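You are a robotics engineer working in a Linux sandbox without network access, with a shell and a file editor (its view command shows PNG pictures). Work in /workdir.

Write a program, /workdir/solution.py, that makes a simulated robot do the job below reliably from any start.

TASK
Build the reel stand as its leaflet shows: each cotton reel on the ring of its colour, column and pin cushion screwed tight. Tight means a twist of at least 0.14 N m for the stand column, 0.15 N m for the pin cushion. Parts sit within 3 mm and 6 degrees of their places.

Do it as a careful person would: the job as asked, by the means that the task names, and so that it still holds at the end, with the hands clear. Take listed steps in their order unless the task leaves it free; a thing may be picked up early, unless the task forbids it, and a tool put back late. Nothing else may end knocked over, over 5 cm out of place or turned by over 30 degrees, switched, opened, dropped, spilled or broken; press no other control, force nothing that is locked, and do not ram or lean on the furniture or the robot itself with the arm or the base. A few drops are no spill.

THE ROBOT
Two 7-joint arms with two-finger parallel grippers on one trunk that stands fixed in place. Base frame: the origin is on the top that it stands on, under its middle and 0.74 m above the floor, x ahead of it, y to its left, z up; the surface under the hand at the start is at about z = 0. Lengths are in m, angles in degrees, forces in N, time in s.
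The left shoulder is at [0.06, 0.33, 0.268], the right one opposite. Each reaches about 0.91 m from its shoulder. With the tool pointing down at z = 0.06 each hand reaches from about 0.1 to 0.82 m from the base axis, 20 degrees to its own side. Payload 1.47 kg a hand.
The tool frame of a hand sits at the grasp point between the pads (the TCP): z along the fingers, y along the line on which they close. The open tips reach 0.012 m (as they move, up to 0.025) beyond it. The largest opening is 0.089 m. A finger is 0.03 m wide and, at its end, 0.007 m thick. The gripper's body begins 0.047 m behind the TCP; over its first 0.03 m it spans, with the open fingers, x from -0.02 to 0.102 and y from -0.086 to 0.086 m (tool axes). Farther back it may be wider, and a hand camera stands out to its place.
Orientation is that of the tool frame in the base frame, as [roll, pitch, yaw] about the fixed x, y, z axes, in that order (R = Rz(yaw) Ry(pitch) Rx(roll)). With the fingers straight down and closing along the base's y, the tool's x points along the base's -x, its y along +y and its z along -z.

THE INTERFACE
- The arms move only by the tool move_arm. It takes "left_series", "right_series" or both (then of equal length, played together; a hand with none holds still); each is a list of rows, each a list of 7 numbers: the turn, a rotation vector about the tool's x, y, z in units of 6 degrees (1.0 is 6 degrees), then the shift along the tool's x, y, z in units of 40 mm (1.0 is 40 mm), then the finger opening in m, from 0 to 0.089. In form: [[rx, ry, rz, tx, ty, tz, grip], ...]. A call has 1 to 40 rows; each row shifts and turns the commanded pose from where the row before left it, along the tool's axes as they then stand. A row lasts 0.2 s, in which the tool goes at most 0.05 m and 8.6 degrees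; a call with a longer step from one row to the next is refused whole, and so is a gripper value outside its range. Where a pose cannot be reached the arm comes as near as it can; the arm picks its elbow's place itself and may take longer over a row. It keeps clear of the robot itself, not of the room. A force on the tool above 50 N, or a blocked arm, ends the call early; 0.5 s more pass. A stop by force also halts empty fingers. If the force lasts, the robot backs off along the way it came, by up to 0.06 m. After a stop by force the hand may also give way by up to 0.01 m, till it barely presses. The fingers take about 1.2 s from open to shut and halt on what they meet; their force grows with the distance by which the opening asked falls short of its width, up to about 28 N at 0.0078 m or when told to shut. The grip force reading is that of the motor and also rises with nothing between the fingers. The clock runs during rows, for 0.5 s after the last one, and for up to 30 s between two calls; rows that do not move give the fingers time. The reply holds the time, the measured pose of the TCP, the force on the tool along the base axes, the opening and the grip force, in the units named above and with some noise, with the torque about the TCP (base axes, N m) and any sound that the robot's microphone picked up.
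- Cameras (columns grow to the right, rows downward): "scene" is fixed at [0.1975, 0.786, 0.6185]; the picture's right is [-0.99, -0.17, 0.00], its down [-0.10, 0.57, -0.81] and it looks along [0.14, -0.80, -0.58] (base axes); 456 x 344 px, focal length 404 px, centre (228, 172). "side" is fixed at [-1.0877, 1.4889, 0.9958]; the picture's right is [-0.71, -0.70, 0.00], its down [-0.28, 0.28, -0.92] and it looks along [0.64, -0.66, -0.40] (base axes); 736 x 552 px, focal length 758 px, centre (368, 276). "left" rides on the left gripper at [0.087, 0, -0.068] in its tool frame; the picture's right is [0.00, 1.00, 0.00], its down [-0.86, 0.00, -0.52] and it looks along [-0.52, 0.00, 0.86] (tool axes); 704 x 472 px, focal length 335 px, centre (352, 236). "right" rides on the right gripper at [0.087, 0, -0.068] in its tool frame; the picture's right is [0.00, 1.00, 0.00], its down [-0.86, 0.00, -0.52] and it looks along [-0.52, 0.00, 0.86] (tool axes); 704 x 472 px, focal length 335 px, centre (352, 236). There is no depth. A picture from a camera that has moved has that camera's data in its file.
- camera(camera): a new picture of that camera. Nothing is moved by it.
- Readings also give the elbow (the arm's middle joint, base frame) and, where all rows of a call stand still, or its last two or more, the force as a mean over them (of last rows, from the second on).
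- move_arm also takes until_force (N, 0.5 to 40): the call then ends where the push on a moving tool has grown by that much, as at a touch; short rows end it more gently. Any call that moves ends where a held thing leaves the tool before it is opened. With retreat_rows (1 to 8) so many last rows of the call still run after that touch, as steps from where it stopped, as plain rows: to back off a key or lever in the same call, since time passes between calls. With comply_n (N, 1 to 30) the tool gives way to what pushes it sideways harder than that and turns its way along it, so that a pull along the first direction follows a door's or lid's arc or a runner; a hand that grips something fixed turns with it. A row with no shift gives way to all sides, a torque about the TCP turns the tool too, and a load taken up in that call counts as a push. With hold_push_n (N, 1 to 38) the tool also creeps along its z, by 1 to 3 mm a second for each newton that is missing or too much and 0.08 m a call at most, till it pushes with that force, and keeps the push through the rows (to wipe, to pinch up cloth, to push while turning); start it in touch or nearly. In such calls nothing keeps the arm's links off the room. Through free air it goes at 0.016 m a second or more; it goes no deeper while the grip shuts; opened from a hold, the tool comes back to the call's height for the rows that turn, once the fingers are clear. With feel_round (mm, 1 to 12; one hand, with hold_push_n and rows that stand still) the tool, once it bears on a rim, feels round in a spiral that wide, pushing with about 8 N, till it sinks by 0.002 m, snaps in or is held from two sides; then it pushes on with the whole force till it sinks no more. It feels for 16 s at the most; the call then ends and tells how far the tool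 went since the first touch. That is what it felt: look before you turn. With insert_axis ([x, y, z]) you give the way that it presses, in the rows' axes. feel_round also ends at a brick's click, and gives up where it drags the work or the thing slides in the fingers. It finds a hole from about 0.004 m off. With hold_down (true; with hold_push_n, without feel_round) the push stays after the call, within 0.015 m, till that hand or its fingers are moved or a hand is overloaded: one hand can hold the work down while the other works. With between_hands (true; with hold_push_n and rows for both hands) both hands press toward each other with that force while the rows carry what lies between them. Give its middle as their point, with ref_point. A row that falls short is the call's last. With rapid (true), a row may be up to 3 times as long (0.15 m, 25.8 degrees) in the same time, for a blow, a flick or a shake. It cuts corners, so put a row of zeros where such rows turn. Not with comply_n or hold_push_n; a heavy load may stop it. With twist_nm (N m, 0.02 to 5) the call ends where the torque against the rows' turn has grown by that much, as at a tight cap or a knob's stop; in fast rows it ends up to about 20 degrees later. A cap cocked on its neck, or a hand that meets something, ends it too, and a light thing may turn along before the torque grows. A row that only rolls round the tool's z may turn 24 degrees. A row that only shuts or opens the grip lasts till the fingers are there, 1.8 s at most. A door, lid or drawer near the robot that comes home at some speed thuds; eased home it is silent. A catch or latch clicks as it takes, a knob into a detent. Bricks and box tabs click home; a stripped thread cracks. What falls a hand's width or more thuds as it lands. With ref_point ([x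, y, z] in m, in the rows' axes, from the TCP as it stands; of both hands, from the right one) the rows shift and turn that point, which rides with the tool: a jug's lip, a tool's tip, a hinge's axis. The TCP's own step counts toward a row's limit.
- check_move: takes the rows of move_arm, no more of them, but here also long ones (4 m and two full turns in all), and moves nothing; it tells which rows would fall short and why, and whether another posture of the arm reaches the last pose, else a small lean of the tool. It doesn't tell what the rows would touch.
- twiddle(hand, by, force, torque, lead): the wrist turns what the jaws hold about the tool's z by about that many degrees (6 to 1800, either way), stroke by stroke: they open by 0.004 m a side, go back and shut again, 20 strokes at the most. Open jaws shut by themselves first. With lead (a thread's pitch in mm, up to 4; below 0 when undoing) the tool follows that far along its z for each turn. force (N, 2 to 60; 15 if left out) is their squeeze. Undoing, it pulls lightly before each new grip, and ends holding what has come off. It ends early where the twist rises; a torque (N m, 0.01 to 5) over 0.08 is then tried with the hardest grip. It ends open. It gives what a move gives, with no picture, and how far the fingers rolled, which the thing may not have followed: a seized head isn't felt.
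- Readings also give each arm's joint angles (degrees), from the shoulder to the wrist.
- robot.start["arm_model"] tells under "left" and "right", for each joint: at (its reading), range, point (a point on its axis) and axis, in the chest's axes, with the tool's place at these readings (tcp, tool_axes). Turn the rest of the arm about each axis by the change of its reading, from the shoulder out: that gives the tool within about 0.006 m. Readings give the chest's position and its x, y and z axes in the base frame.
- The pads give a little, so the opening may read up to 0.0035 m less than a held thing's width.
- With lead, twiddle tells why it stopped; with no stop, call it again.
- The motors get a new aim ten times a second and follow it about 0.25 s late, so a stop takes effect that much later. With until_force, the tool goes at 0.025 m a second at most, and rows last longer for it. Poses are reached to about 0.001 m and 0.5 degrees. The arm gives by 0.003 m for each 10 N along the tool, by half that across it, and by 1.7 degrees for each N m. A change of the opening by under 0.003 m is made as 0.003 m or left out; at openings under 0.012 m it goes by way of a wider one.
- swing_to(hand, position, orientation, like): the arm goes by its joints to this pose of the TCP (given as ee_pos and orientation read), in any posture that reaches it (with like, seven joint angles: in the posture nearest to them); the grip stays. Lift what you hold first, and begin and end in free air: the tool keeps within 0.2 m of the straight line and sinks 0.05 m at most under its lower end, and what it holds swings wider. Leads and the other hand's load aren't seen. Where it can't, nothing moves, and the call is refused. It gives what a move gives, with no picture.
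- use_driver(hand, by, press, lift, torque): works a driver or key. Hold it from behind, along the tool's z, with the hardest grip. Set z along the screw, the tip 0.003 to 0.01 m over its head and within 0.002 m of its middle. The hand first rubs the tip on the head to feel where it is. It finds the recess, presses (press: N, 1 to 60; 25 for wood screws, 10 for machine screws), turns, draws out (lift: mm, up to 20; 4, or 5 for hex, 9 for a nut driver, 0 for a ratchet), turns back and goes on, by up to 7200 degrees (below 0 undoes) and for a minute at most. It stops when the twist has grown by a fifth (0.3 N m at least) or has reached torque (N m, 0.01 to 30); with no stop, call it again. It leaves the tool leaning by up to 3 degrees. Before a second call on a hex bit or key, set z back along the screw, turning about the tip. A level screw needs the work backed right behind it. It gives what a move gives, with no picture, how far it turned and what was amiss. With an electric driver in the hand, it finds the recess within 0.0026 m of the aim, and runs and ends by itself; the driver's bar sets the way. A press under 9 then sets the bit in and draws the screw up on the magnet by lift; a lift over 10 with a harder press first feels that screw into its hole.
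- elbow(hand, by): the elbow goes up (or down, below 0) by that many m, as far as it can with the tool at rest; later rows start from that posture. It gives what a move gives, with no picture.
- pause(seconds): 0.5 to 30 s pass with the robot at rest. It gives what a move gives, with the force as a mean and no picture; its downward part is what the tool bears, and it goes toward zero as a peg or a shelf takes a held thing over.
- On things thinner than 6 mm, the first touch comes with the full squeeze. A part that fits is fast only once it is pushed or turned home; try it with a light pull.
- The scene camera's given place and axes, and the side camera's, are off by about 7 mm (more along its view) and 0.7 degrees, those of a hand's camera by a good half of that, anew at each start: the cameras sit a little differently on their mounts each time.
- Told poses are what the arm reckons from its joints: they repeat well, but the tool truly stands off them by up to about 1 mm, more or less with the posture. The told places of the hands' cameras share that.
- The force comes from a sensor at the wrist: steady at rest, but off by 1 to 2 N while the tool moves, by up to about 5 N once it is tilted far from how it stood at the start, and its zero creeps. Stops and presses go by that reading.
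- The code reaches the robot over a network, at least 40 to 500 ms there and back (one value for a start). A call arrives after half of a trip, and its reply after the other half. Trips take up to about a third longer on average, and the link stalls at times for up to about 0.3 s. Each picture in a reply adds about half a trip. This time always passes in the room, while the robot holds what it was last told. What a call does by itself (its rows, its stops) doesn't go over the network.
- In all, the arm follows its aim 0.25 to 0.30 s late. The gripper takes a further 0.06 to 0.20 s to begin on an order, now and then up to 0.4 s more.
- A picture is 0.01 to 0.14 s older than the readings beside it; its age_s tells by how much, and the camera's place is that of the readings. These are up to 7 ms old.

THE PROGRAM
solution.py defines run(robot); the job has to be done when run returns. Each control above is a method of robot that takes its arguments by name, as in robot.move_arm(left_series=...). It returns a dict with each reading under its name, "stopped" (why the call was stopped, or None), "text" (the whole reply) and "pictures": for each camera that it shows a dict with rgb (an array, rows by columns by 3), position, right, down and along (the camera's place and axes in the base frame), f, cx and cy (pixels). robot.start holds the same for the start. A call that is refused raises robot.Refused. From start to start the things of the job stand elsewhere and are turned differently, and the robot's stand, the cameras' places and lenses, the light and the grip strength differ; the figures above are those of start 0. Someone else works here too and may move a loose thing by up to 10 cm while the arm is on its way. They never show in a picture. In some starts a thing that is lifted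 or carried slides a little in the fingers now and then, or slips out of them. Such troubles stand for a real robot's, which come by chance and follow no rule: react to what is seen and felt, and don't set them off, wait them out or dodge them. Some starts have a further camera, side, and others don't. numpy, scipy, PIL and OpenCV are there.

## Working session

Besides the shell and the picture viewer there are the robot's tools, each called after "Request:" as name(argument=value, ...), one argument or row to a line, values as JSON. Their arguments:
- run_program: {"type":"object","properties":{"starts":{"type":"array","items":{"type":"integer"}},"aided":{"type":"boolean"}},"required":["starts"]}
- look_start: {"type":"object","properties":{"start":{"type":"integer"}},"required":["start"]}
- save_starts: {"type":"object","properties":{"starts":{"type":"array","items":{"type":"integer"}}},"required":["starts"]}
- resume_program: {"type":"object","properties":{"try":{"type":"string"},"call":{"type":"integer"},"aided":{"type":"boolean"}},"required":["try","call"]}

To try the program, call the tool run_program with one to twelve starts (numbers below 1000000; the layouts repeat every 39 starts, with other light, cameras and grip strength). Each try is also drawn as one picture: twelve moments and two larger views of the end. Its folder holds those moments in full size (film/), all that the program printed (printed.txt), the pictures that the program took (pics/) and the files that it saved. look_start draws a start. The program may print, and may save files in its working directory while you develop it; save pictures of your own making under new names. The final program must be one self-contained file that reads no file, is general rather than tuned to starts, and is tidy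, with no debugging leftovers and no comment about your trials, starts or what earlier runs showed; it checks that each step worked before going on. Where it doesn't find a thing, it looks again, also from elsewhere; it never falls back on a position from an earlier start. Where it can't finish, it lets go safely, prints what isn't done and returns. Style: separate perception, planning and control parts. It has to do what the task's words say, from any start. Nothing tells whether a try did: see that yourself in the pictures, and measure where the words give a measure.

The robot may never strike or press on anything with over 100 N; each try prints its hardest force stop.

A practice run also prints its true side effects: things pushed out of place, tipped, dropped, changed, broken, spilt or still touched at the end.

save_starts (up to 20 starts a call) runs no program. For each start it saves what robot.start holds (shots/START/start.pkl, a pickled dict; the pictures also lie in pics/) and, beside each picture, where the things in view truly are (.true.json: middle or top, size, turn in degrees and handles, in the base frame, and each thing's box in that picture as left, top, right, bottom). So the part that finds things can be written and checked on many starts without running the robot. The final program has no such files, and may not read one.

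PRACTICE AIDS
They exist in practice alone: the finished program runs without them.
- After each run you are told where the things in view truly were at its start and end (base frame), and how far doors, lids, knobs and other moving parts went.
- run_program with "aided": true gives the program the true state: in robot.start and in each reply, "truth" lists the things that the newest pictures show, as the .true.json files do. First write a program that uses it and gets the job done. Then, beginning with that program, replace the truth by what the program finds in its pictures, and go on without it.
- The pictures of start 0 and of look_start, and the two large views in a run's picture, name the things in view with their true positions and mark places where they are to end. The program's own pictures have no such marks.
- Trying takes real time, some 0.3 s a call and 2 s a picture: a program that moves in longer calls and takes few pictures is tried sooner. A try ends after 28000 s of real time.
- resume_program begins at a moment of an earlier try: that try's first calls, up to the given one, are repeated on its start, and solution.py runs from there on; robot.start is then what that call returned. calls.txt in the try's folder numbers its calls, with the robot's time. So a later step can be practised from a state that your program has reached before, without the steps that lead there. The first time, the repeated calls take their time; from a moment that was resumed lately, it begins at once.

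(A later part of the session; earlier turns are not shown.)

```bash
cd /workdir; ls; wc -l src/*.py; cat build.sh; cat ed.py
```

```text
O006.pkl
S.pkl
__pycache__
build.sh
cal0.py
cases
col1.py
col2.py
data.py
dbg_way.py
dev0.py
dry.py
dry2.py
dryA.txt
dryB.txt
ed.py
exp
inhand0.pkl
inhand1.pkl
lib.py
m1.py
m2.py
m3.py
m4.py
m_scene.png
pics
rep.py
runs
shots
slides.pkl
solution.py
src
src_bak_ctx4
src_ok016
src_ok017
stA.txt
stB.txt
start0
stress.py
t_crop.py
t_dish.py
t_find.py
t_fix.py
t_flip.py
t_hold.py
t_inhand.py
t_inhand2.py
t_kin.py
t_near.py
t_slide.py
t_sw.py
t_way.py
t_way2.py
tab.py
v.png
v2.png
vis.py
ways
x005.npy
x006.pkl
   102 src/a_base.py
    46 src/b0_hand.py
   277 src/b1_model.py
   148 src/c0_view.py
   191 src/c1_edges.py
   156 src/c2_find.py
   209 src/c3_parts.py
    95 src/d_kin.py
   180 src/e1_plan.py
   332 src/e2_grasp.py
   111 src/f_arm.py
   262 src/g_look.py
   223 src/h_handle.py
   109 src/i_build.py
  2441 total
#!/bin/bash
# usage: build.sh [exp file]   -> solution.py
cd /workdir
{ first=1; for f in src/*.py; do [ $first = 1 ] || printf '\n\n'; first=0; cat $f; done; if [ -n "$1" ]; then printf '\n\n'; cat exp/common.py "$@"; fi; } > solution.py
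python3 -c "import ast;ast.parse(open('solution.py').read())"
def sub(path, old, new):
    path = path if '/' in path else __import__('glob').glob(f'/workdir/src/{path}_*.py')[0]
    s=open(path).read()
    assert s.count(old)==1, (path, old, s.count(old))
    open(path,'w').write(s.replace(old,new))
```

```bash
cd /workdir; cat src/a_base.py src/b0_hand.py src/b1_model.py
```

```text
"""Build the reel stand as its leaflet shows."""
from contextlib import suppress
from dataclasses import dataclass, field, replace
from functools import cache
from itertools import islice

import cv2
import numpy as np
from scipy import ndimage
from scipy.sparse.csgraph import dijkstra
from scipy.spatial.transform import Rotation

# =============================================================================
# Geometry. Poses are 4 x 4 matrices; lengths in m, angles in degrees.
# =============================================================================

MM = 0.001
EX, EY, UP = np.eye(3)
HANDS = ("left", "right")


def unit(v):
    v = np.asarray(v, float)
    return v / np.maximum(np.linalg.norm(v, axis=-1, keepdims=True), 1e-12)


def turn(axis, degrees):
    return Rotation.from_rotvec(unit(axis) * np.radians(degrees)).as_matrix()


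def heading(degrees):
    return np.array([np.cos(np.radians(degrees)), np.sin(np.radians(degrees)), 0.0])


def bearing(v):
    return float(np.degrees(np.arctan2(v[1], v[0])))


def angle_between(a, b):
    return float(np.degrees(np.arccos(np.clip(unit(a) @ unit(b), -1, 1))))


def pose(position=(0, 0, 0), rotation=np.eye(3)):
    matrix = np.eye(4)
    matrix[:3, :3], matrix[:3, 3] = rotation, position
    return matrix


def inverse(matrix):
    return pose(-matrix[:3, :3].T @ matrix[:3, 3], matrix[:3, :3].T)


def carry(matrix, points):
    """The points of a frame, as seen from the frame in which its pose is given."""
    return np.asarray(points) @ matrix[:3, :3].T + matrix[:3, 3]


def shifted(matrix, offset):
    return pose(matrix[:3, 3] + offset, matrix[:3, :3])


def nudged(matrix, step):
    """The pose after a small shift and turn (radians), both in its own axes."""
    return matrix @ pose(step[:3], Rotation.from_rotvec(step[3:]).as_matrix())


def axes_along(z_axis, x_hint=EX):
    z_axis = unit(z_axis)
    if abs(z_axis @ unit(x_hint)) > 0.99:
        x_hint = UP if abs(z_axis[2]) < 0.7 else EY
    y_axis = unit(np.cross(z_axis, x_hint))
    return np.column_stack([np.cross(y_axis, z_axis), y_axis, z_axis])


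def between(first, second, share):
    rotvec = Rotation.from_matrix(first[:3, :3].T @ second[:3, :3]).as_rotvec()
    return pose(first[:3, 3] + share * (second[:3, 3] - first[:3, 3]),
                first[:3, :3] @ Rotation.from_rotvec(share * rotvec).as_matrix())


def separation(first, second):
    """Distance and angle between two poses."""
    angle = Rotation.from_matrix(first[:3, :3].T @ second[:3, :3]).magnitude()
    return float(np.linalg.norm(first[:3, 3] - second[:3, 3])), float(np.degrees(angle))


def grid(*axes):
    return np.stack(np.meshgrid(*axes, indexing="ij"), -1).reshape(-1, len(axes))


def ray_hits_box(start, ends, low, high):
    run = ends - start
    run = np.where(np.abs(run) < 1e-9, 1e-9, run)
    first, second = (low - start) / run, (high - start) / run
    enters, leaves = np.minimum(first, second).max(-1), np.maximum(first, second).min(-1)
    return (enters < leaves) & (enters < 1) & (leaves > 0)


def rod_distance(points, start, end, radius):
    start, along = np.asarray(start), np.subtract(end, start)
    share = np.clip((points - start) @ along / (along @ along), 0, 1)
    return np.linalg.norm(points - start - share[..., None] * along, axis=-1) - radius
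# =============================================================================
# The hand, in its tool frame
# =============================================================================

WIDE_OPEN = 0.089
CAMERA_MOUNT = pose([0.087, 0, -0.068], np.column_stack([
    [0, 1, 0], unit([-0.8562, 0, -0.5166]), unit([-0.5166, 0, 0.8562])]))


def fingertip_reach(opening):
    """How far the tips stand beyond the TCP; they swing on 55 mm links."""
    sideways = 0.0355 - (WIDE_OPEN - opening) / 2
    return float(np.sqrt(0.055 ** 2 - sideways ** 2) - 0.030)


def spheres(centres, radius):
    centres = np.asarray(centres, float).reshape(-1, 3)
    return np.column_stack([centres, np.full(len(centres), radius)])


PALM = MM * np.vstack([
    spheres(grid([-15, 15], [-40, -20, 0, 20, 40], [-58, -78]), 13),
    spheres(grid([-14, 14], [-28, 0, 28], [-100, -135]), 26),
    spheres([0, 0, -175], 48),
    spheres(grid([-47], [-14, 0, 14], [-92, -113]), 15),
    spheres(grid([92], [-6, 6], [-82]), 21),
    spheres(np.linspace([45, 0, -118], [75, 0, -95], 3), 11)])


def finger_spheres(opening):
    across = np.linspace(-12, 12, 5)
    one = np.vstack([spheres(grid(across, [3.5], [-3, -8]), 3.5),
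                     spheres(grid(across * 0.75, [6.5], [-17, -25, -33, -40]), 7),
                     spheres(grid([-6, 6], [11], [-48]), 10),
                     spheres(grid([0], [22], [-62]), 13),
                     spheres(grid([0], [36], [-74]), 11)]) * MM
    one[:, :3] += [0, opening / 2, fingertip_reach(opening)]
    return np.vstack([one, one * [1, -1, 1, 1]])


def finger_boxes(opening):
    """Opposite corners of the boxes that hide things from the hand's camera."""
    for low, high in (([-16, 0.3, -44], [16, 15, 1.5]), ([-16, 2, -85], [16, 50, -38])):
        corners = np.array([low, high]) * MM + [0, opening / 2, fingertip_reach(opening)]
        yield corners
        yield np.sort(corners * [1, -1, 1], axis=0)
# =============================================================================
# The things of the job. Each turned part has its origin in the middle of its
# underside, with z toward the end that is up in the finished stand.
# =============================================================================

COLOURS = ("red", "yellow", "green", "blue", "purple")


class Shape:
    """A turned body, from its outline: (radius, height, material up to the next point) in mm."""

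    CELL, BORDER = 0.25 * MM, 12 * MM

    def __init__(self, outline):
        self.outline = np.array([point[:2] for point in outline], float) * MM
        self.materials = [point[2] for point in outline]
        self.runs = np.roll(self.outline, -1, 0) - self.outline
        self.normals = unit(self.runs @ [[0, -1], [1, 0]])
        self.radius, self.height = self.outline.max(0)
        self.middle = np.array([0, 0, self.height / 2])
        self.bound = float(np.hypot(self.radius, self.height / 2))
        size = np.ceil((self.outline.max(0) + [self.BORDER, 2 * self.BORDER]) / self.CELL).astype(int)
        solid = np.zeros(size[::-1], np.uint8)
        cv2.fillPoly(solid, [np.round(16 * (self.outline + [0, self.BORDER]) / self.CELL).astype(np.int32)],
                     1, shift=4)
        self.field = self.CELL * (ndimage.distance_transform_edt(1 - solid) - ndimage.distance_transform_edt(solid)
                                  + solid)

    def distance(self, points):
        """Signed distance of points, given in the part's frame, from its surface."""
        flat = np.stack([points[..., 2] + self.BORDER, np.hypot(points[..., 0], points[..., 1])], -1) / self.CELL
        cells = np.clip(flat, 0, np.array(self.field.shape) - 1)
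        beyond = np.linalg.norm(flat - cells, axis=-1) * self.CELL
        cells = np.round(cells).astype(int)
        near = self.field[cells[..., 0], cells[..., 1]]
        return np.where(beyond > 0, np.maximum(near, 0.7 * near + beyond), near)

    def rings(self, count=12):
        """Points round every corner of the outline."""
        around = np.array([heading(a) for a in np.linspace(0, 360, count, endpoint=False)])
        return np.vstack([r * around + h * UP for r, h in self.outline if r > 0])


SHAPES = {
    "foot": Shape([(0, 0, "dark"), (76, 0, "dark"), (76, 26, "dark"), (4, 26, "yellow"), (4, 40, "yellow"),
                   (0, 40, "yellow")]),
    "peg": Shape([(0, 0, "wood"), (5.5, 0, "wood"), (5.5, 13, "wood"), (4, 15, "wood"), (0, 15, "wood")]),
    "column": Shape([(0, 14, "hole"), (4, 14, "hole"), (4, 0, "dark"), (16.7, 0, "dark"), (16.7, 7, "dark"),
                     (13.7, 12.5, "dark"), (13.7, 77, "dark"), (14.7, 86, "dark"), (14.7, 92, "dark"), (3, 92, "yellow"),
                     (3, 107.5, "yellow"), (1.8, 109, "yellow"), (0, 109, "yellow")]),
    "pin": Shape([(0, 0, "wood"), (2.8, 0, "wood"), (4, 1.8, "wood"), (4, 70.2, "wood"), (2.8, 72, "wood"),
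                  (0, 72, "wood")]),
    "reel": Shape([(4.6, 0, "wood"), (14.8, 0, "wood"), (14.8, 4.6, "thread"), (14.2, 5.6, "thread"),
                   (14.2, 38.4, "thread"), (14.8, 39.4, "wood"), (14.8, 44, "wood"), (4.6, 44, "hole")]),
    "thimble": Shape([(0, 17, "hole"), (6.5, 17, "hole"), (6.5, 0, "grey"), (9.5, 0, "grey"), (9.5, 1.5, "grey"),
                      (8.9, 3.5, "grey"), (8.3, 17.5, "grey"), (5, 22, "grey"), (0, 22, "grey")]),
    "dish": Shape([(3.3, 0, "wood"), (39.8, 0, "wood"), (39.8, 19, "wood"), (36.6, 19, "wood"), (36, 5, "wood"),
                   (3.3, 5, "hole")]),
    "cushion": Shape([(0, 12, "hole"), (3, 12, "hole"), (3, 0, "dark"), (11.5, 0, "dark"), (11.5, 20, "dark"),
                      (23.3, 28, "dark"), (23.3, 32.5, "red"), (25.4, 39, "red"), (24.6, 45, "red"),
                      (20, 51.5, "red"), (11, 55.8, "red"), (0, 57, "red")]),
}

FOOT_TOP, COLUMN_BODY = 26 * MM, 92 * MM
RING_CIRCLE, RING_RADIUS = 54 * MM, 18.6 * MM
RING_BEARINGS = {"green": 0, "yellow": 60, "red": 120, "purple": 240, "blue": 300}
PEG_BEARING = 180
BOARD_SIZE = np.array([0.28, 0.64, 0.009])
BLOCK_SIZE = np.array([0.04, 0.20, 0.024])
LEAFLET_SIZE = np.array([0.193, 0.42, 0.265])
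LEAFLET_LEAN = 0.153
LEAFLET_FACE = np.array([[0, -0.21, 0.003], [0, 0.21, 0.003], [LEAFLET_LEAN, 0.21, 0.265], [LEAFLET_LEAN, -0.21, 0.265]])
LEAFLET_NORMAL = unit([-LEAFLET_SIZE[2], 0, LEAFLET_LEAN])
BOARD_FRAME = 6 * MM
PIN_SPACING, PIN_DEPTH_IN_BLOCK = 40 * MM, 20 * MM


@dataclass(frozen=True)
class Fitting:
    """How a kind of part goes onto the stand; heights are those of its underside."""
    seat: float  # above the foot's top, when it is home
    entry: float  # above its seat, where it first meets its mate
    thread: float = 0.0  # above its seat, where its thread begins
    pitch: float = 0.0


# In the order of the leaflet.
FITTINGS = {
    "column": Fitting(0, 14 * MM, 5 * MM, 1.25 * MM),
    "pin": Fitting(-18 * MM, 18 * MM),
    "reel": Fitting(0, 54 * MM),
    "thimble": Fitting(0, 15 * MM),
    "dish": Fitting(COLUMN_BODY, 17 * MM),
    "cushion": Fitting(COLUMN_BODY + 5 * MM, 12 * MM, 6 * MM, 1.0 * MM),
}
TIGHT = 0.24  # N m; well above the 0.14 and 0.15 that are asked for


def ring_place(colour):
    """The middle of a coloured ring in the foot's frame."""
    return RING_CIRCLE * heading(RING_BEARINGS[colour]) + FOOT_TOP * UP


@dataclass(eq=False)
class Part:
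    """A part; a pin's colour is that of the ring that it is meant for."""
    kind: str
    pose: np.ndarray
    colour: str = ""
    fitted: bool = False

    @property
    def name(self):
        return f"pin for the {self.colour} ring" if self.kind == "pin" else f"{self.colour} {self.kind}".strip()

    @property
    def seat(self):
        """Its place in the foot's frame."""
        if self.kind in ("peg", "thimble"):
            return pose(RING_CIRCLE * heading(PEG_BEARING) + FOOT_TOP * UP)
        return pose((ring_place(self.colour) if self.colour else FOOT_TOP * UP) + FITTINGS[self.kind].seat * UP)

    @property
    def shape(self):
        return SHAPES[self.kind]

    @property
    def materials(self):
        return [self.colour if name == "thread" else name for name in self.shape.materials]

    @property
    def axis(self):
        return self.pose[:3, 2]

    @property
    def middle(self):
        return carry(self.pose, self.shape.middle)

    @property
    def tilt(self):
        return angle_between(self.axis, UP)

    def at(self, height):
        return self.pose[:3, 3] + height * self.axis

    def distance(self, points):
        return self.shape.distance(carry(inverse(self.pose), points))

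    def hull(self):
        return carry(self.pose, self.shape.rings(16))

    def hides(self, eye, points):
        """Which points lie behind the part for the eye."""
        ranges = np.linalg.norm(points - eye, axis=1)
        rays, offset, bound = (points - eye) / ranges[:, None], self.middle - eye, self.shape.bound
        nearest = rays @ offset
        near = (offset @ offset - nearest ** 2 < bound ** 2) & (nearest - bound < ranges)
        if near.any():
            depths = np.minimum(nearest[near, None] + np.linspace(-bound, bound, 24), ranges[near, None] - 3 * MM)
            near[near] = self.distance(eye + depths[..., None] * rays[near, None]).min(1) < 0.5 * MM
        return near


def box_distance(points, half):
    over = np.abs(points) - half
    return np.linalg.norm(np.maximum(over, 0), axis=-1) + np.minimum(over.max(-1), 0)


@dataclass(eq=False)
class Box:
    """A box with its origin in the middle of its underside."""
    pose: np.ndarray
    size: np.ndarray

    def distance(self, points):
        return box_distance(carry(inverse(self.pose), points) - self.size * UP / 2, self.size / 2)

    def hull(self):
        return carry(self.pose, self.size * grid([-0.5, 0.5], [-0.5, 0.5], [0, 1]))

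    def hides(self, eye, points):
        to_box = inverse(self.pose)
        return ray_hits_box(carry(to_box, eye), carry(to_box, points), self.size * [-0.5, -0.5, 0] + MM,
                            self.size * [0.5, 0.5, 1] - MM)


@dataclass(eq=False)
class Leaflet:
    """The easel, with its origin in the middle of its front edge and x toward its back."""
    pose: np.ndarray

    def distance(self, points):
        local = carry(inverse(self.pose), points)
        return np.maximum(box_distance(local - LEAFLET_SIZE * [0.5, 0, 0.5], LEAFLET_SIZE / 2), local @ LEAFLET_NORMAL)

    def hull(self):
        return carry(self.pose, np.vstack([np.linspace(LEAFLET_FACE[0], LEAFLET_FACE[3], 9),
                                           np.linspace(LEAFLET_FACE[1], LEAFLET_FACE[2], 9),
                                           LEAFLET_FACE[:2] + LEAFLET_SIZE[0] * EX]))

    def hides(self, eye, points):
        start, ends = carry(inverse(self.pose), eye), carry(inverse(self.pose), points)
        before, behind = start @ LEAFLET_NORMAL, np.minimum(ends @ LEAFLET_NORMAL, 0)
        crossing = start + (before / (before - behind))[:, None] * (ends - start)
        return (behind < 0) & (abs(crossing[:, 1]) < LEAFLET_SIZE[1] / 2) & (crossing[:, 2] < LEAFLET_SIZE[2])


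@dataclass(eq=False)
class Scene:
    """All that is known of the table."""
    board: Box = None
    block: Box = None
    leaflet: Leaflet = None
    foot: Part = None
    parts: list = field(default_factory=list)

    def things(self, but=()):
        """All that stands on the table or the board."""
        return [thing for thing in (self.block, self.leaflet, self.foot, *self.parts) if thing and thing not in but]

    def all(self, kind):
        return [part for part in self.parts if part.kind == kind]

    def stand(self):
        """The foot and what is on it already."""
        return [self.foot] + [part for part in self.parts if part.fitted]

    def seat(self, part, raised=0.0):
        return self.foot.pose @ shifted(part.seat, raised * UP)

    def move_foot(self, place):
        self.foot.pose = place
        for part in self.stand()[1:]:
            part.pose = self.seat(part)

    def pin_places(self):
        """Where pins stand in their block."""
        return [self.block.pose @ pose([0, k * PIN_SPACING, BLOCK_SIZE[2] - PIN_DEPTH_IN_BLOCK]) for k in range(-2, 3)]

    def frame(self):
        """The four strips of the board's wooden frame."""
        length, width, height = BOARD_SIZE
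        return [Box(self.board.pose @ pose(side * (BOARD_SIZE - BOARD_FRAME) / 2 * across), np.array(size))
                for across, size in ((EX, (BOARD_FRAME, width, height)), (EY, (length, BOARD_FRAME, height)))
                for side in (-1, 1)]

    def stored(self, part):
        """Whether the part is a pin that stands in the block."""
        return part.kind == "pin" and part.tilt < 10 and self.block.distance(part.at(5 * MM)) < 0

    def loose(self):
        """The parts that lie about."""
        return [part for part in self.parts if not part.fitted and not self.stored(part)]

    def on_mate(self, part):
        """Whether the part has gone some way onto its mate."""
        offset = carry(inverse(self.seat(part)), part.at(0))
        return np.hypot(*offset[:2]) < 3.5 * MM and offset[2] < FITTINGS[part.kind].entry - 3 * MM and part.tilt < 8

    def inside_board(self, points):
        """How far the points lie inside the board's edge, seen from above."""
        return -box_distance(carry(inverse(self.board.pose), points)[..., :2], BOARD_SIZE[:2] / 2)

    def likelihood(self, points):
        """Parts are mostly on the board or close by."""
        return np.clip(1.3 + 2.5 * self.inside_board(points), 0.5, 1)

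    def levelled(self, place):
        """The foot's pose if it lies flat there."""
        return pose([*place[:2, 3], BOARD_SIZE[2] * (self.inside_board(place[:3, 3]) > 0)], axes_along(UP, place[:3, 0]))

    def floor(self, points):
        """Height of the table, the board or the foot under the points."""
        on_board = (np.abs(carry(inverse(self.board.pose), points)[..., :2]) < BOARD_SIZE[:2] / 2).all(-1)
        top = self.foot.at(FOOT_TOP)
        on_foot = ((points[..., :2] - top[:2]) ** 2).sum(-1) < (self.foot.shape.radius - 2 * MM) ** 2
        return np.where(on_foot, top[2], on_board * BOARD_SIZE[2])
```

```bash
cd /workdir; cat src/c0_view.py src/c1_edges.py
```

```text
# =============================================================================
# Perception: pictures and the materials in them
# =============================================================================

# A colour is (log red/green, log blue/green, log brightness). Sheen and shade spread a material
# along a line in the first two: its pale end, its pure end, the line's width, the range of
# brightness and how common the material is.
COLOUR_LINES = {
    "wood": ((0.12, -0.16), (0.29, -0.45), 0.035, (4.1, 5.5), 1.0),
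    "red": ((0.24, 0.05), (0.93, 0.03), 0.06, (3.5, 5.4), 0.7),
    "yellow": ((0.13, -0.36), (0.18, -0.91), 0.04, (3.8, 5.4), 0.5),
    "green": ((-0.19, -0.15), (-0.40, -0.38), 0.045, (3.4, 5.0), 0.4),
    "blue": ((-0.16, 0.22), (-0.34, 0.43), 0.035, (3.5, 5.2), 0.4),
    "purple": ((0.06, 0.16), (0.31, 0.45), 0.05, (3.4, 5.2), 0.4),
    "dark": ((0.17, -0.06), (0.37, -0.27), 0.04, (3.4, 4.8), 1.0),
    "grey": ((-0.01, 0.01), (0.03, -0.04), 0.028, (4.0, 5.6), 0.5),
    "hole": ((-0.05, 0.05), (0.25, -0.25), 0.12, (2.0, 3.2), 2.0),
    "table": ((-0.08, 0.02), (-0.17, -0.09), 0.025, (3.9, 5.4), 2.0),
    "felt": ((-0.05, 0.08), (-0.11, 0.15), 0.02, (3.9, 5.4), 2.0),
}
MATERIALS = tuple(COLOUR_LINES)


class Palette:
    """A table of how likely each material is for each colour."""

    LOW, CELL, COUNT = np.float32([-0.7, -1.2, 2.0]), np.float32([0.0125, 0.0125, 0.25]), (150, 150, 15)

    def __init__(self):
        colours = self.LOW + (grid(*map(np.arange, self.COUNT)) + 0.5) * self.CELL
        noise = 1.2 * np.exp(-colours[:, 2])
        densities = []
        for pale, pure, width, (dim, bright), share in COLOUR_LINES.values():
            width = np.hypot(width, noise)
            off = rod_distance(colours[:, :2], pale, pure, 0) / width
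            beyond = np.maximum(0, np.maximum(dim - colours[:, 2], colours[:, 2] - bright)) / 0.2
            area = width * (2.5 * width + np.linalg.norm(np.subtract(pure, pale)))
            densities.append(share / area * (1 + (off ** 2 + beyond ** 2) / 8) ** -5)
        total = np.sum(densities, 0) + 0.3
        self.chances = np.float32(np.transpose(densities) / total[:, None])
        self.log_density = np.log(total)

    def cells(self, colours):
        cells = np.clip(((colours - self.LOW) / self.CELL).astype(np.int32), 0, np.int32(self.COUNT) - 1)
        return (cells[..., 0] * self.COUNT[1] + cells[..., 1]) * self.COUNT[2] + cells[..., 2]

    def cast_of(self, colours):
        """The colour cast whose removal makes the colours most like the known materials."""
        cast = np.zeros(3)
        for step in (0.02, 0.004):
            casts = cast + step * grid(np.arange(-9, 10), np.arange(-9, 10), [0])
            cast = casts[np.argmax([self.log_density[self.cells(colours - each)].mean() for each in casts])]
        return np.float32(cast)


PALETTE = Palette()


@dataclass(eq=False)
class Camera:
    """What is known of a hand's camera."""
    mount: np.ndarray = field(default_factory=CAMERA_MOUNT.copy)
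    cast: np.ndarray = field(default_factory=lambda: np.zeros(3, np.float32))


class View:
    """One picture from a hand's camera."""

    def __init__(self, picture, camera, tool, opening, robot_hulls=()):
        self.camera, self.tool, self.opening, self.robot_hulls = camera, tool, opening, list(robot_hulls)
        self.focal, self.centre = picture["f"], np.array([picture["cx"], picture["cy"]])
        self.rgb = picture["rgb"]
        self.size = np.array(self.rgb.shape[1::-1])
        smooth = cv2.GaussianBlur(self.rgb.astype(np.float32), (0, 0), 0.7)
        self.colours = smooth @ np.float32([[0.33, 1.2, 0.6], [0.33, -1.2, 0.6], [0.33, 0, -1.2]])
        self.slant = self._slant()
        self.classify()

    def _slant(self):
        """At each pixel the cosine and sine of twice the direction across an edge, fading where there is none."""
        soft = cv2.GaussianBlur(self.colours, (0, 0), 0.8)
        across, down = (cv2.Sobel(soft, cv2.CV_32F, *order, scale=1 / 8) for order in ((1, 0), (0, 1)))
        doubled = np.dstack([(across ** 2 - down ** 2).sum(-1), (2 * across * down).sum(-1)])
        return cv2.GaussianBlur(doubled / ((across ** 2 + down ** 2).sum(-1, keepdims=True) + 4.0 ** 2), (0, 0), 0.7)

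    def log_colours(self):
        logs = np.log(cv2.GaussianBlur(self.rgb.astype(np.float32), (0, 0), 0.9) + 8)
        return logs @ np.float32([[1, 0, 1 / 3], [-1, -1, 1 / 3], [0, 1, 1 / 3]])

    def classify(self):
        self.cells = PALETTE.cells(self.log_colours() - self.camera.cast)

    @property
    def pose(self):
        return self.tool @ self.camera.mount

    @property
    def eye(self):
        return self.pose[:3, 3]

    def project(self, points):
        local = carry(inverse(self.pose), points)
        return self.focal * local[..., :2] / np.maximum(local[..., 2:], MM) + self.centre

    def colours_at(self, pixels):
        return cv2.remap(self.colours, np.float32(pixels - 0.5), None, cv2.INTER_LINEAR,
                         borderMode=cv2.BORDER_REPLICATE)

    def lookup(self, image, pixels):
        columns, rows = (np.clip(pixels[..., k], 0, self.size[k] - 1).astype(np.intp) for k in (0, 1))
        return image[rows, columns]

    def chance(self, pixels, material):
        return PALETTE.chances[self.lookup(self.cells, pixels), material]

    def sees(self, points, occluders=()):
        """Which points lie in the picture, hidden neither by the fingers nor by the occluders."""
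        pixels = self.project(points)
        seen = ((pixels > 4) & (pixels < self.size - 4)).all(-1)
        local, eye = carry(inverse(self.tool), points), self.camera.mount[:3, 3]
        for low, high in finger_boxes(self.opening):
            seen &= ~ray_hits_box(eye, local, low, high)
        eye = self.eye
        for thing in occluders:
            if seen.any():
                seen[seen] = ~thing.hides(eye, points[seen])
        return seen

    def finger_hulls(self):
        return [carry(self.tool, grid(*box.T)) for box in finger_boxes(self.opening)]

    def clear_of(self, hulls):
        """Mask of the pixels that show none of these convex bodies."""
        mask = np.zeros(self.size[::-1], np.uint8)
        mask[2:-2, 2:-2] = 1
        for corners in hulls:
            corners = corners[carry(inverse(self.pose), corners)[:, 2] > 10 * MM]
            if len(corners) > 2:
                outline = cv2.convexHull(np.int32(np.clip(self.project(corners), -9000, 9000)))
                cv2.fillConvexPoly(mask, outline, 0)
        return cv2.erode(mask, np.ones((3, 3), np.uint8))


def balance_colours(camera, views):
    colours = np.vstack([view.log_colours()[5:view.size[1] * 6 // 10:13, 5::17].reshape(-1, 3) for view in views])
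    camera.cast = PALETTE.cast_of(colours)
    for view in views:
        view.classify()
# =============================================================================
# Perception: fitting a thing's outline to the edges in pictures
# =============================================================================

@dataclass
class Edges:
    """Points of a thing where a picture should show an edge."""
    points: np.ndarray
    tangents: np.ndarray
    inward: np.ndarray
    material: np.ndarray

    def __getitem__(self, keep):
        return Edges(*(values[keep] for values in vars(self).values()))

    @staticmethod
    def join(pieces):
        return Edges(*(np.concatenate(values) for values in zip(*(vars(piece).values() for piece in pieces))))


def spokes(radius, spacing):
    angles = np.linspace(0, 2 * np.pi, int(np.clip(2 * np.pi * radius / spacing, 12, 120)), endpoint=False)
    return np.column_stack([np.cos(angles), np.sin(angles), 0 * angles])


def circle_edges(centre, radius, material, spacing=3 * MM):
    out = spokes(radius, spacing)
    return Edges(centre + radius * out, np.cross(UP, out), -out, np.full(len(out), MATERIALS.index(material)))


def turned_edges(part, eye, spacing=2 * MM):
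    """Silhouette, rims and material borders of a turned part, seen from a point of its own frame."""
    shape, pieces = part.shape, []
    corners, runs, normals = shape.outline, shape.runs, shape.normals
    materials = [MATERIALS.index(name) for name in part.materials]
    off_axis, azimuth = max(np.hypot(eye[0], eye[1]), 1e-6), np.arctan2(eye[1], eye[0])
    for k, (radius, height) in enumerate(corners):
        if normals[k, 0] > 0.1:
            count = max(1, int(np.linalg.norm(runs[k]) / spacing))
            r, h = (corners[k] + (np.arange(count)[:, None] + 0.5) / count * runs[k]).T
            cosine = (r - normals[k, 1] / normals[k, 0] * (eye[2] - h)) / off_axis
            r, h, swing = r[abs(cosine) < 1], h[abs(cosine) < 1], np.arccos(cosine[abs(cosine) < 1])
            for side in (-1, 1):
                out = np.column_stack([np.cos(azimuth + side * swing), np.sin(azimuth + side * swing), 0 * r])
                pieces.append(Edges(r[:, None] * out + h[:, None] * UP, unit(runs[k, 0] * out + runs[k, 1] * UP),
                                    -normals[k, 0] * out - normals[k, 1] * UP, np.full(len(r), materials[k])))
        if radius > 0:
            out = spokes(radius, spacing)
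            points = radius * out + height * UP
            below, above = (((n[0] * out + n[1] * UP) * (eye - points)).sum(1) > 0 for n in normals[[k - 1, k]])
            ridge = runs[k] @ normals[k - 1] < -0.7 * np.linalg.norm(runs[k])
            keep = below | above if ridge or materials[k - 1] != materials[k] else below ^ above
            use_above = above & ~(below & (materials[k - 1] < materials[k]))
            into = np.where(use_above[:, None], runs[k], -runs[k - 1])
            pieces.append(Edges(points, np.cross(UP, out), unit(into[:, :1] * out + into[:, 1:] * UP),
                                np.where(use_above, materials[k], materials[k - 1]))[keep])
    edges = Edges.join(pieces)
    ray = edges.points[:, None] + np.geomspace(MM, 2 * shape.bound, 20)[:, None] * unit(eye - edges.points)[:, None]
    return edges[shape.distance(ray).min(1) > -0.5 * MM]


def foot_edges(_foot, _eye):
    return Edges.join([circle_edges(ring_place(colour), RING_RADIUS, colour) for colour in COLOURS])


def placed_edges(part, place, eye, spacing=2 * MM):
    """The edges of a part that has this place in the frame of the eye."""
    edges, back = turned_edges(part, carry(inverse(place), eye), spacing), place[:3, :3].T
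    return Edges(carry(place, edges.points), edges.tangents @ back, edges.inward @ back, edges.material)


def stand_edges(fitted):
    """The outline of the foot with these parts on it."""
    return lambda foot, eye: Edges.join([foot_edges(foot, eye)] + [placed_edges(part, part.seat, eye, 3 * MM) for part in fitted])


def polygon_edges(corners, material):
    corners = np.asarray(corners, float)
    return Edges.join([line_edges(start, end, unit(corners.mean(0) - (start + end) / 2), material)
                       for start, end in zip(corners, np.roll(corners, -1, 0))])


def rectangle(half_x, half_y, z):
    return np.array([[-1, -1, 1], [1, -1, 1], [1, 1, 1], [-1, 1, 1]]) * [half_x, half_y, z]


def board_edges(_board, _eye):
    return polygon_edges(rectangle(*(BOARD_SIZE[:2] / 2 - BOARD_FRAME), BOARD_SIZE[2]), "felt")


def block_edges(_block, _eye):
    return polygon_edges(rectangle(*(BLOCK_SIZE[:2] / 2), BLOCK_SIZE[2]), "wood")


def leaflet_edges(_leaflet, _eye):
    return polygon_edges(LEAFLET_FACE, "grey")


def line_edges(start, end, inward, material, spacing=5 * MM):
    points = np.linspace(start, end, int(np.linalg.norm(np.subtract(end, start)) / spacing) + 2)[1:-1]
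    return Edges(points, np.tile(unit(np.subtract(end, start)), (len(points), 1)),
                 np.tile(inward, (len(points), 1)), np.full(len(points), MATERIALS.index(material)))


def find_edges(view, body, edges, reach):
    """Search across each expected edge, up to reach pixels: its normal, offset and strength."""
    points = carry(body, edges.points)
    pixels = view.project(points)
    along = unit(view.project(points + 0.1 * MM * edges.tangents @ body[:3, :3].T) - pixels)
    normals = along @ [[0, 1], [-1, 0]]
    inward = view.project(points + 0.1 * MM * edges.inward @ body[:3, :3].T) - pixels
    normals *= np.where((normals * inward).sum(1, keepdims=True) > 0, -1, 1)
    step = 0.5 if reach <= 4 else 1.0
    half = int(2 / step)
    offsets = np.arange(-reach - 2, reach + 2 + step / 2, step)
    probes = pixels[:, None] + offsets[:, None] * normals[:, None]
    colours = sum(view.colours_at(probes + k * along[:, None]) for k in (-1, 0, 1)) / 3
    chances = view.chance(probes, edges.material[:, None])
    count = len(offsets) - 2 * half

    def fall(values, span):
        return sum(values[:, half - k:half - k + count] - values[:, half + k:half + k + count]
                   for k in range(1, span + 1)) / span

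    contrast = np.linalg.norm(fall(colours, half // 2), axis=-1)
    offsets = offsets[half:-half]
    merit = np.sqrt(contrast) * (0.35 + fall(chances, half)) * np.exp(-0.5 * (offsets / reach) ** 2)
    peaks = np.zeros_like(contrast, bool)
    peaks[:, 1:-1] = (contrast[:, 1:-1] >= contrast[:, :-2]) & (contrast[:, 1:-1] > contrast[:, 2:])
    best = np.clip(np.where(peaks, merit, -1).argmax(1), 1, count - 2)
    rows = np.arange(len(best))
    before, here, after = (contrast[rows, best + k] for k in (-1, 0, 1))
    fine = np.clip(0.5 * (before - after) / np.minimum(before - 2 * here + after, -1e-6), -0.5, 0.5)
    strength = np.clip(merit[rows, best] / 4, 0, 1) * peaks[rows, best]
    return normals, offsets[best] + step * fine, strength


def visible_edges(view, thing, body, outline, occluders):
    eye = carry(inverse(body), view.eye)
    edges = outline(thing, eye)
    return edges[view.sees(carry(body, edges.points), occluders)]


def edge_equations(view, body, edges, reach):
    """Pixel offsets to the edges found, their weights, and their derivatives by body and camera."""
    normals, offsets, strength = find_edges(view, body, edges, reach)
    local = carry(inverse(view.pose) @ body, edges.points)
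    by_point = view.focal / local[:, 2:] * np.column_stack([normals, -(normals * local[:, :2]).sum(1) / local[:, 2]])
    in_body = by_point @ (view.pose[:3, :3].T @ body[:3, :3])
    by_body = np.hstack([in_body, np.cross(edges.points, in_body)])
    by_camera = -np.hstack([by_point, np.cross(local, by_point)])
    return offsets, strength, by_body, by_camera


@dataclass
class Fit:
    """A fitted pose, the share and number of edges that bear it out, and how far it is off in units of the spread."""
    pose: np.ndarray
    support: float
    count: int
    strain: float = 0.0


def fit_outline(views, thing, outline, spread, reaches=(8, 5, 3, 2, 2), occluders=(), camera=None, start=(0,) * 6):
    """Move a thing, beginning with the start step, until its outline lies on the edges in the views.

    spread is how far it may be off; like start, six figures in its own axes, in mm and degrees.
    All edges may seem a little too far out or in. With a camera, its mount is corrected as well."""
    units = np.repeat([MM, np.radians(1)], 3)
    sigma = np.concatenate([np.maximum(spread, 1e-3) * units, [0.8], np.repeat([8, 0.7], 3) * units])[:13 if camera else 7]
    total = np.pad(start * units, (0, len(sigma) - 6))
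    body = nudged(thing.pose, total[:6])
    views = [view for view in views if not isinstance(thing, Part) or view.sees(thing.hull()).any()]
    for reach in reaches:
        seen = [(view, visible_edges(view, thing, body, outline, occluders)) for view in views]
        rows = [edge_equations(view, body, edges, reach) for view, edges in seen if len(edges.points)]
        if not rows:
            return Fit(body, 0.0, 0)
        offsets, strength, by_body, by_camera = (np.concatenate(column) for column in zip(*rows))
        jacobian = np.column_stack([by_body, np.ones(len(offsets)), by_camera])[:, :len(sigma)]
        step, total[6] = np.zeros(len(sigma)), 0
        for scale in np.geomspace(reach, max(0.5, reach / 5), 6):
            weights = 0.5 * strength / (1 + ((offsets - jacobian @ step) / scale) ** 2) ** 2
            step = np.linalg.solve((jacobian.T * weights) @ jacobian + np.diag(sigma ** -2),
                                   (jacobian.T * weights) @ offsets - total / sigma ** 2)
        total += step
        body = nudged(body, step[:6])
        if camera:
            camera.mount = nudged(camera.mount, step[7:])
    support = strength * (np.abs(offsets - jacobian @ step) < 0.9)
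    return Fit(body, float(support.mean()), len(support), float(np.linalg.norm(total[:6] / sigma[:6])))
```

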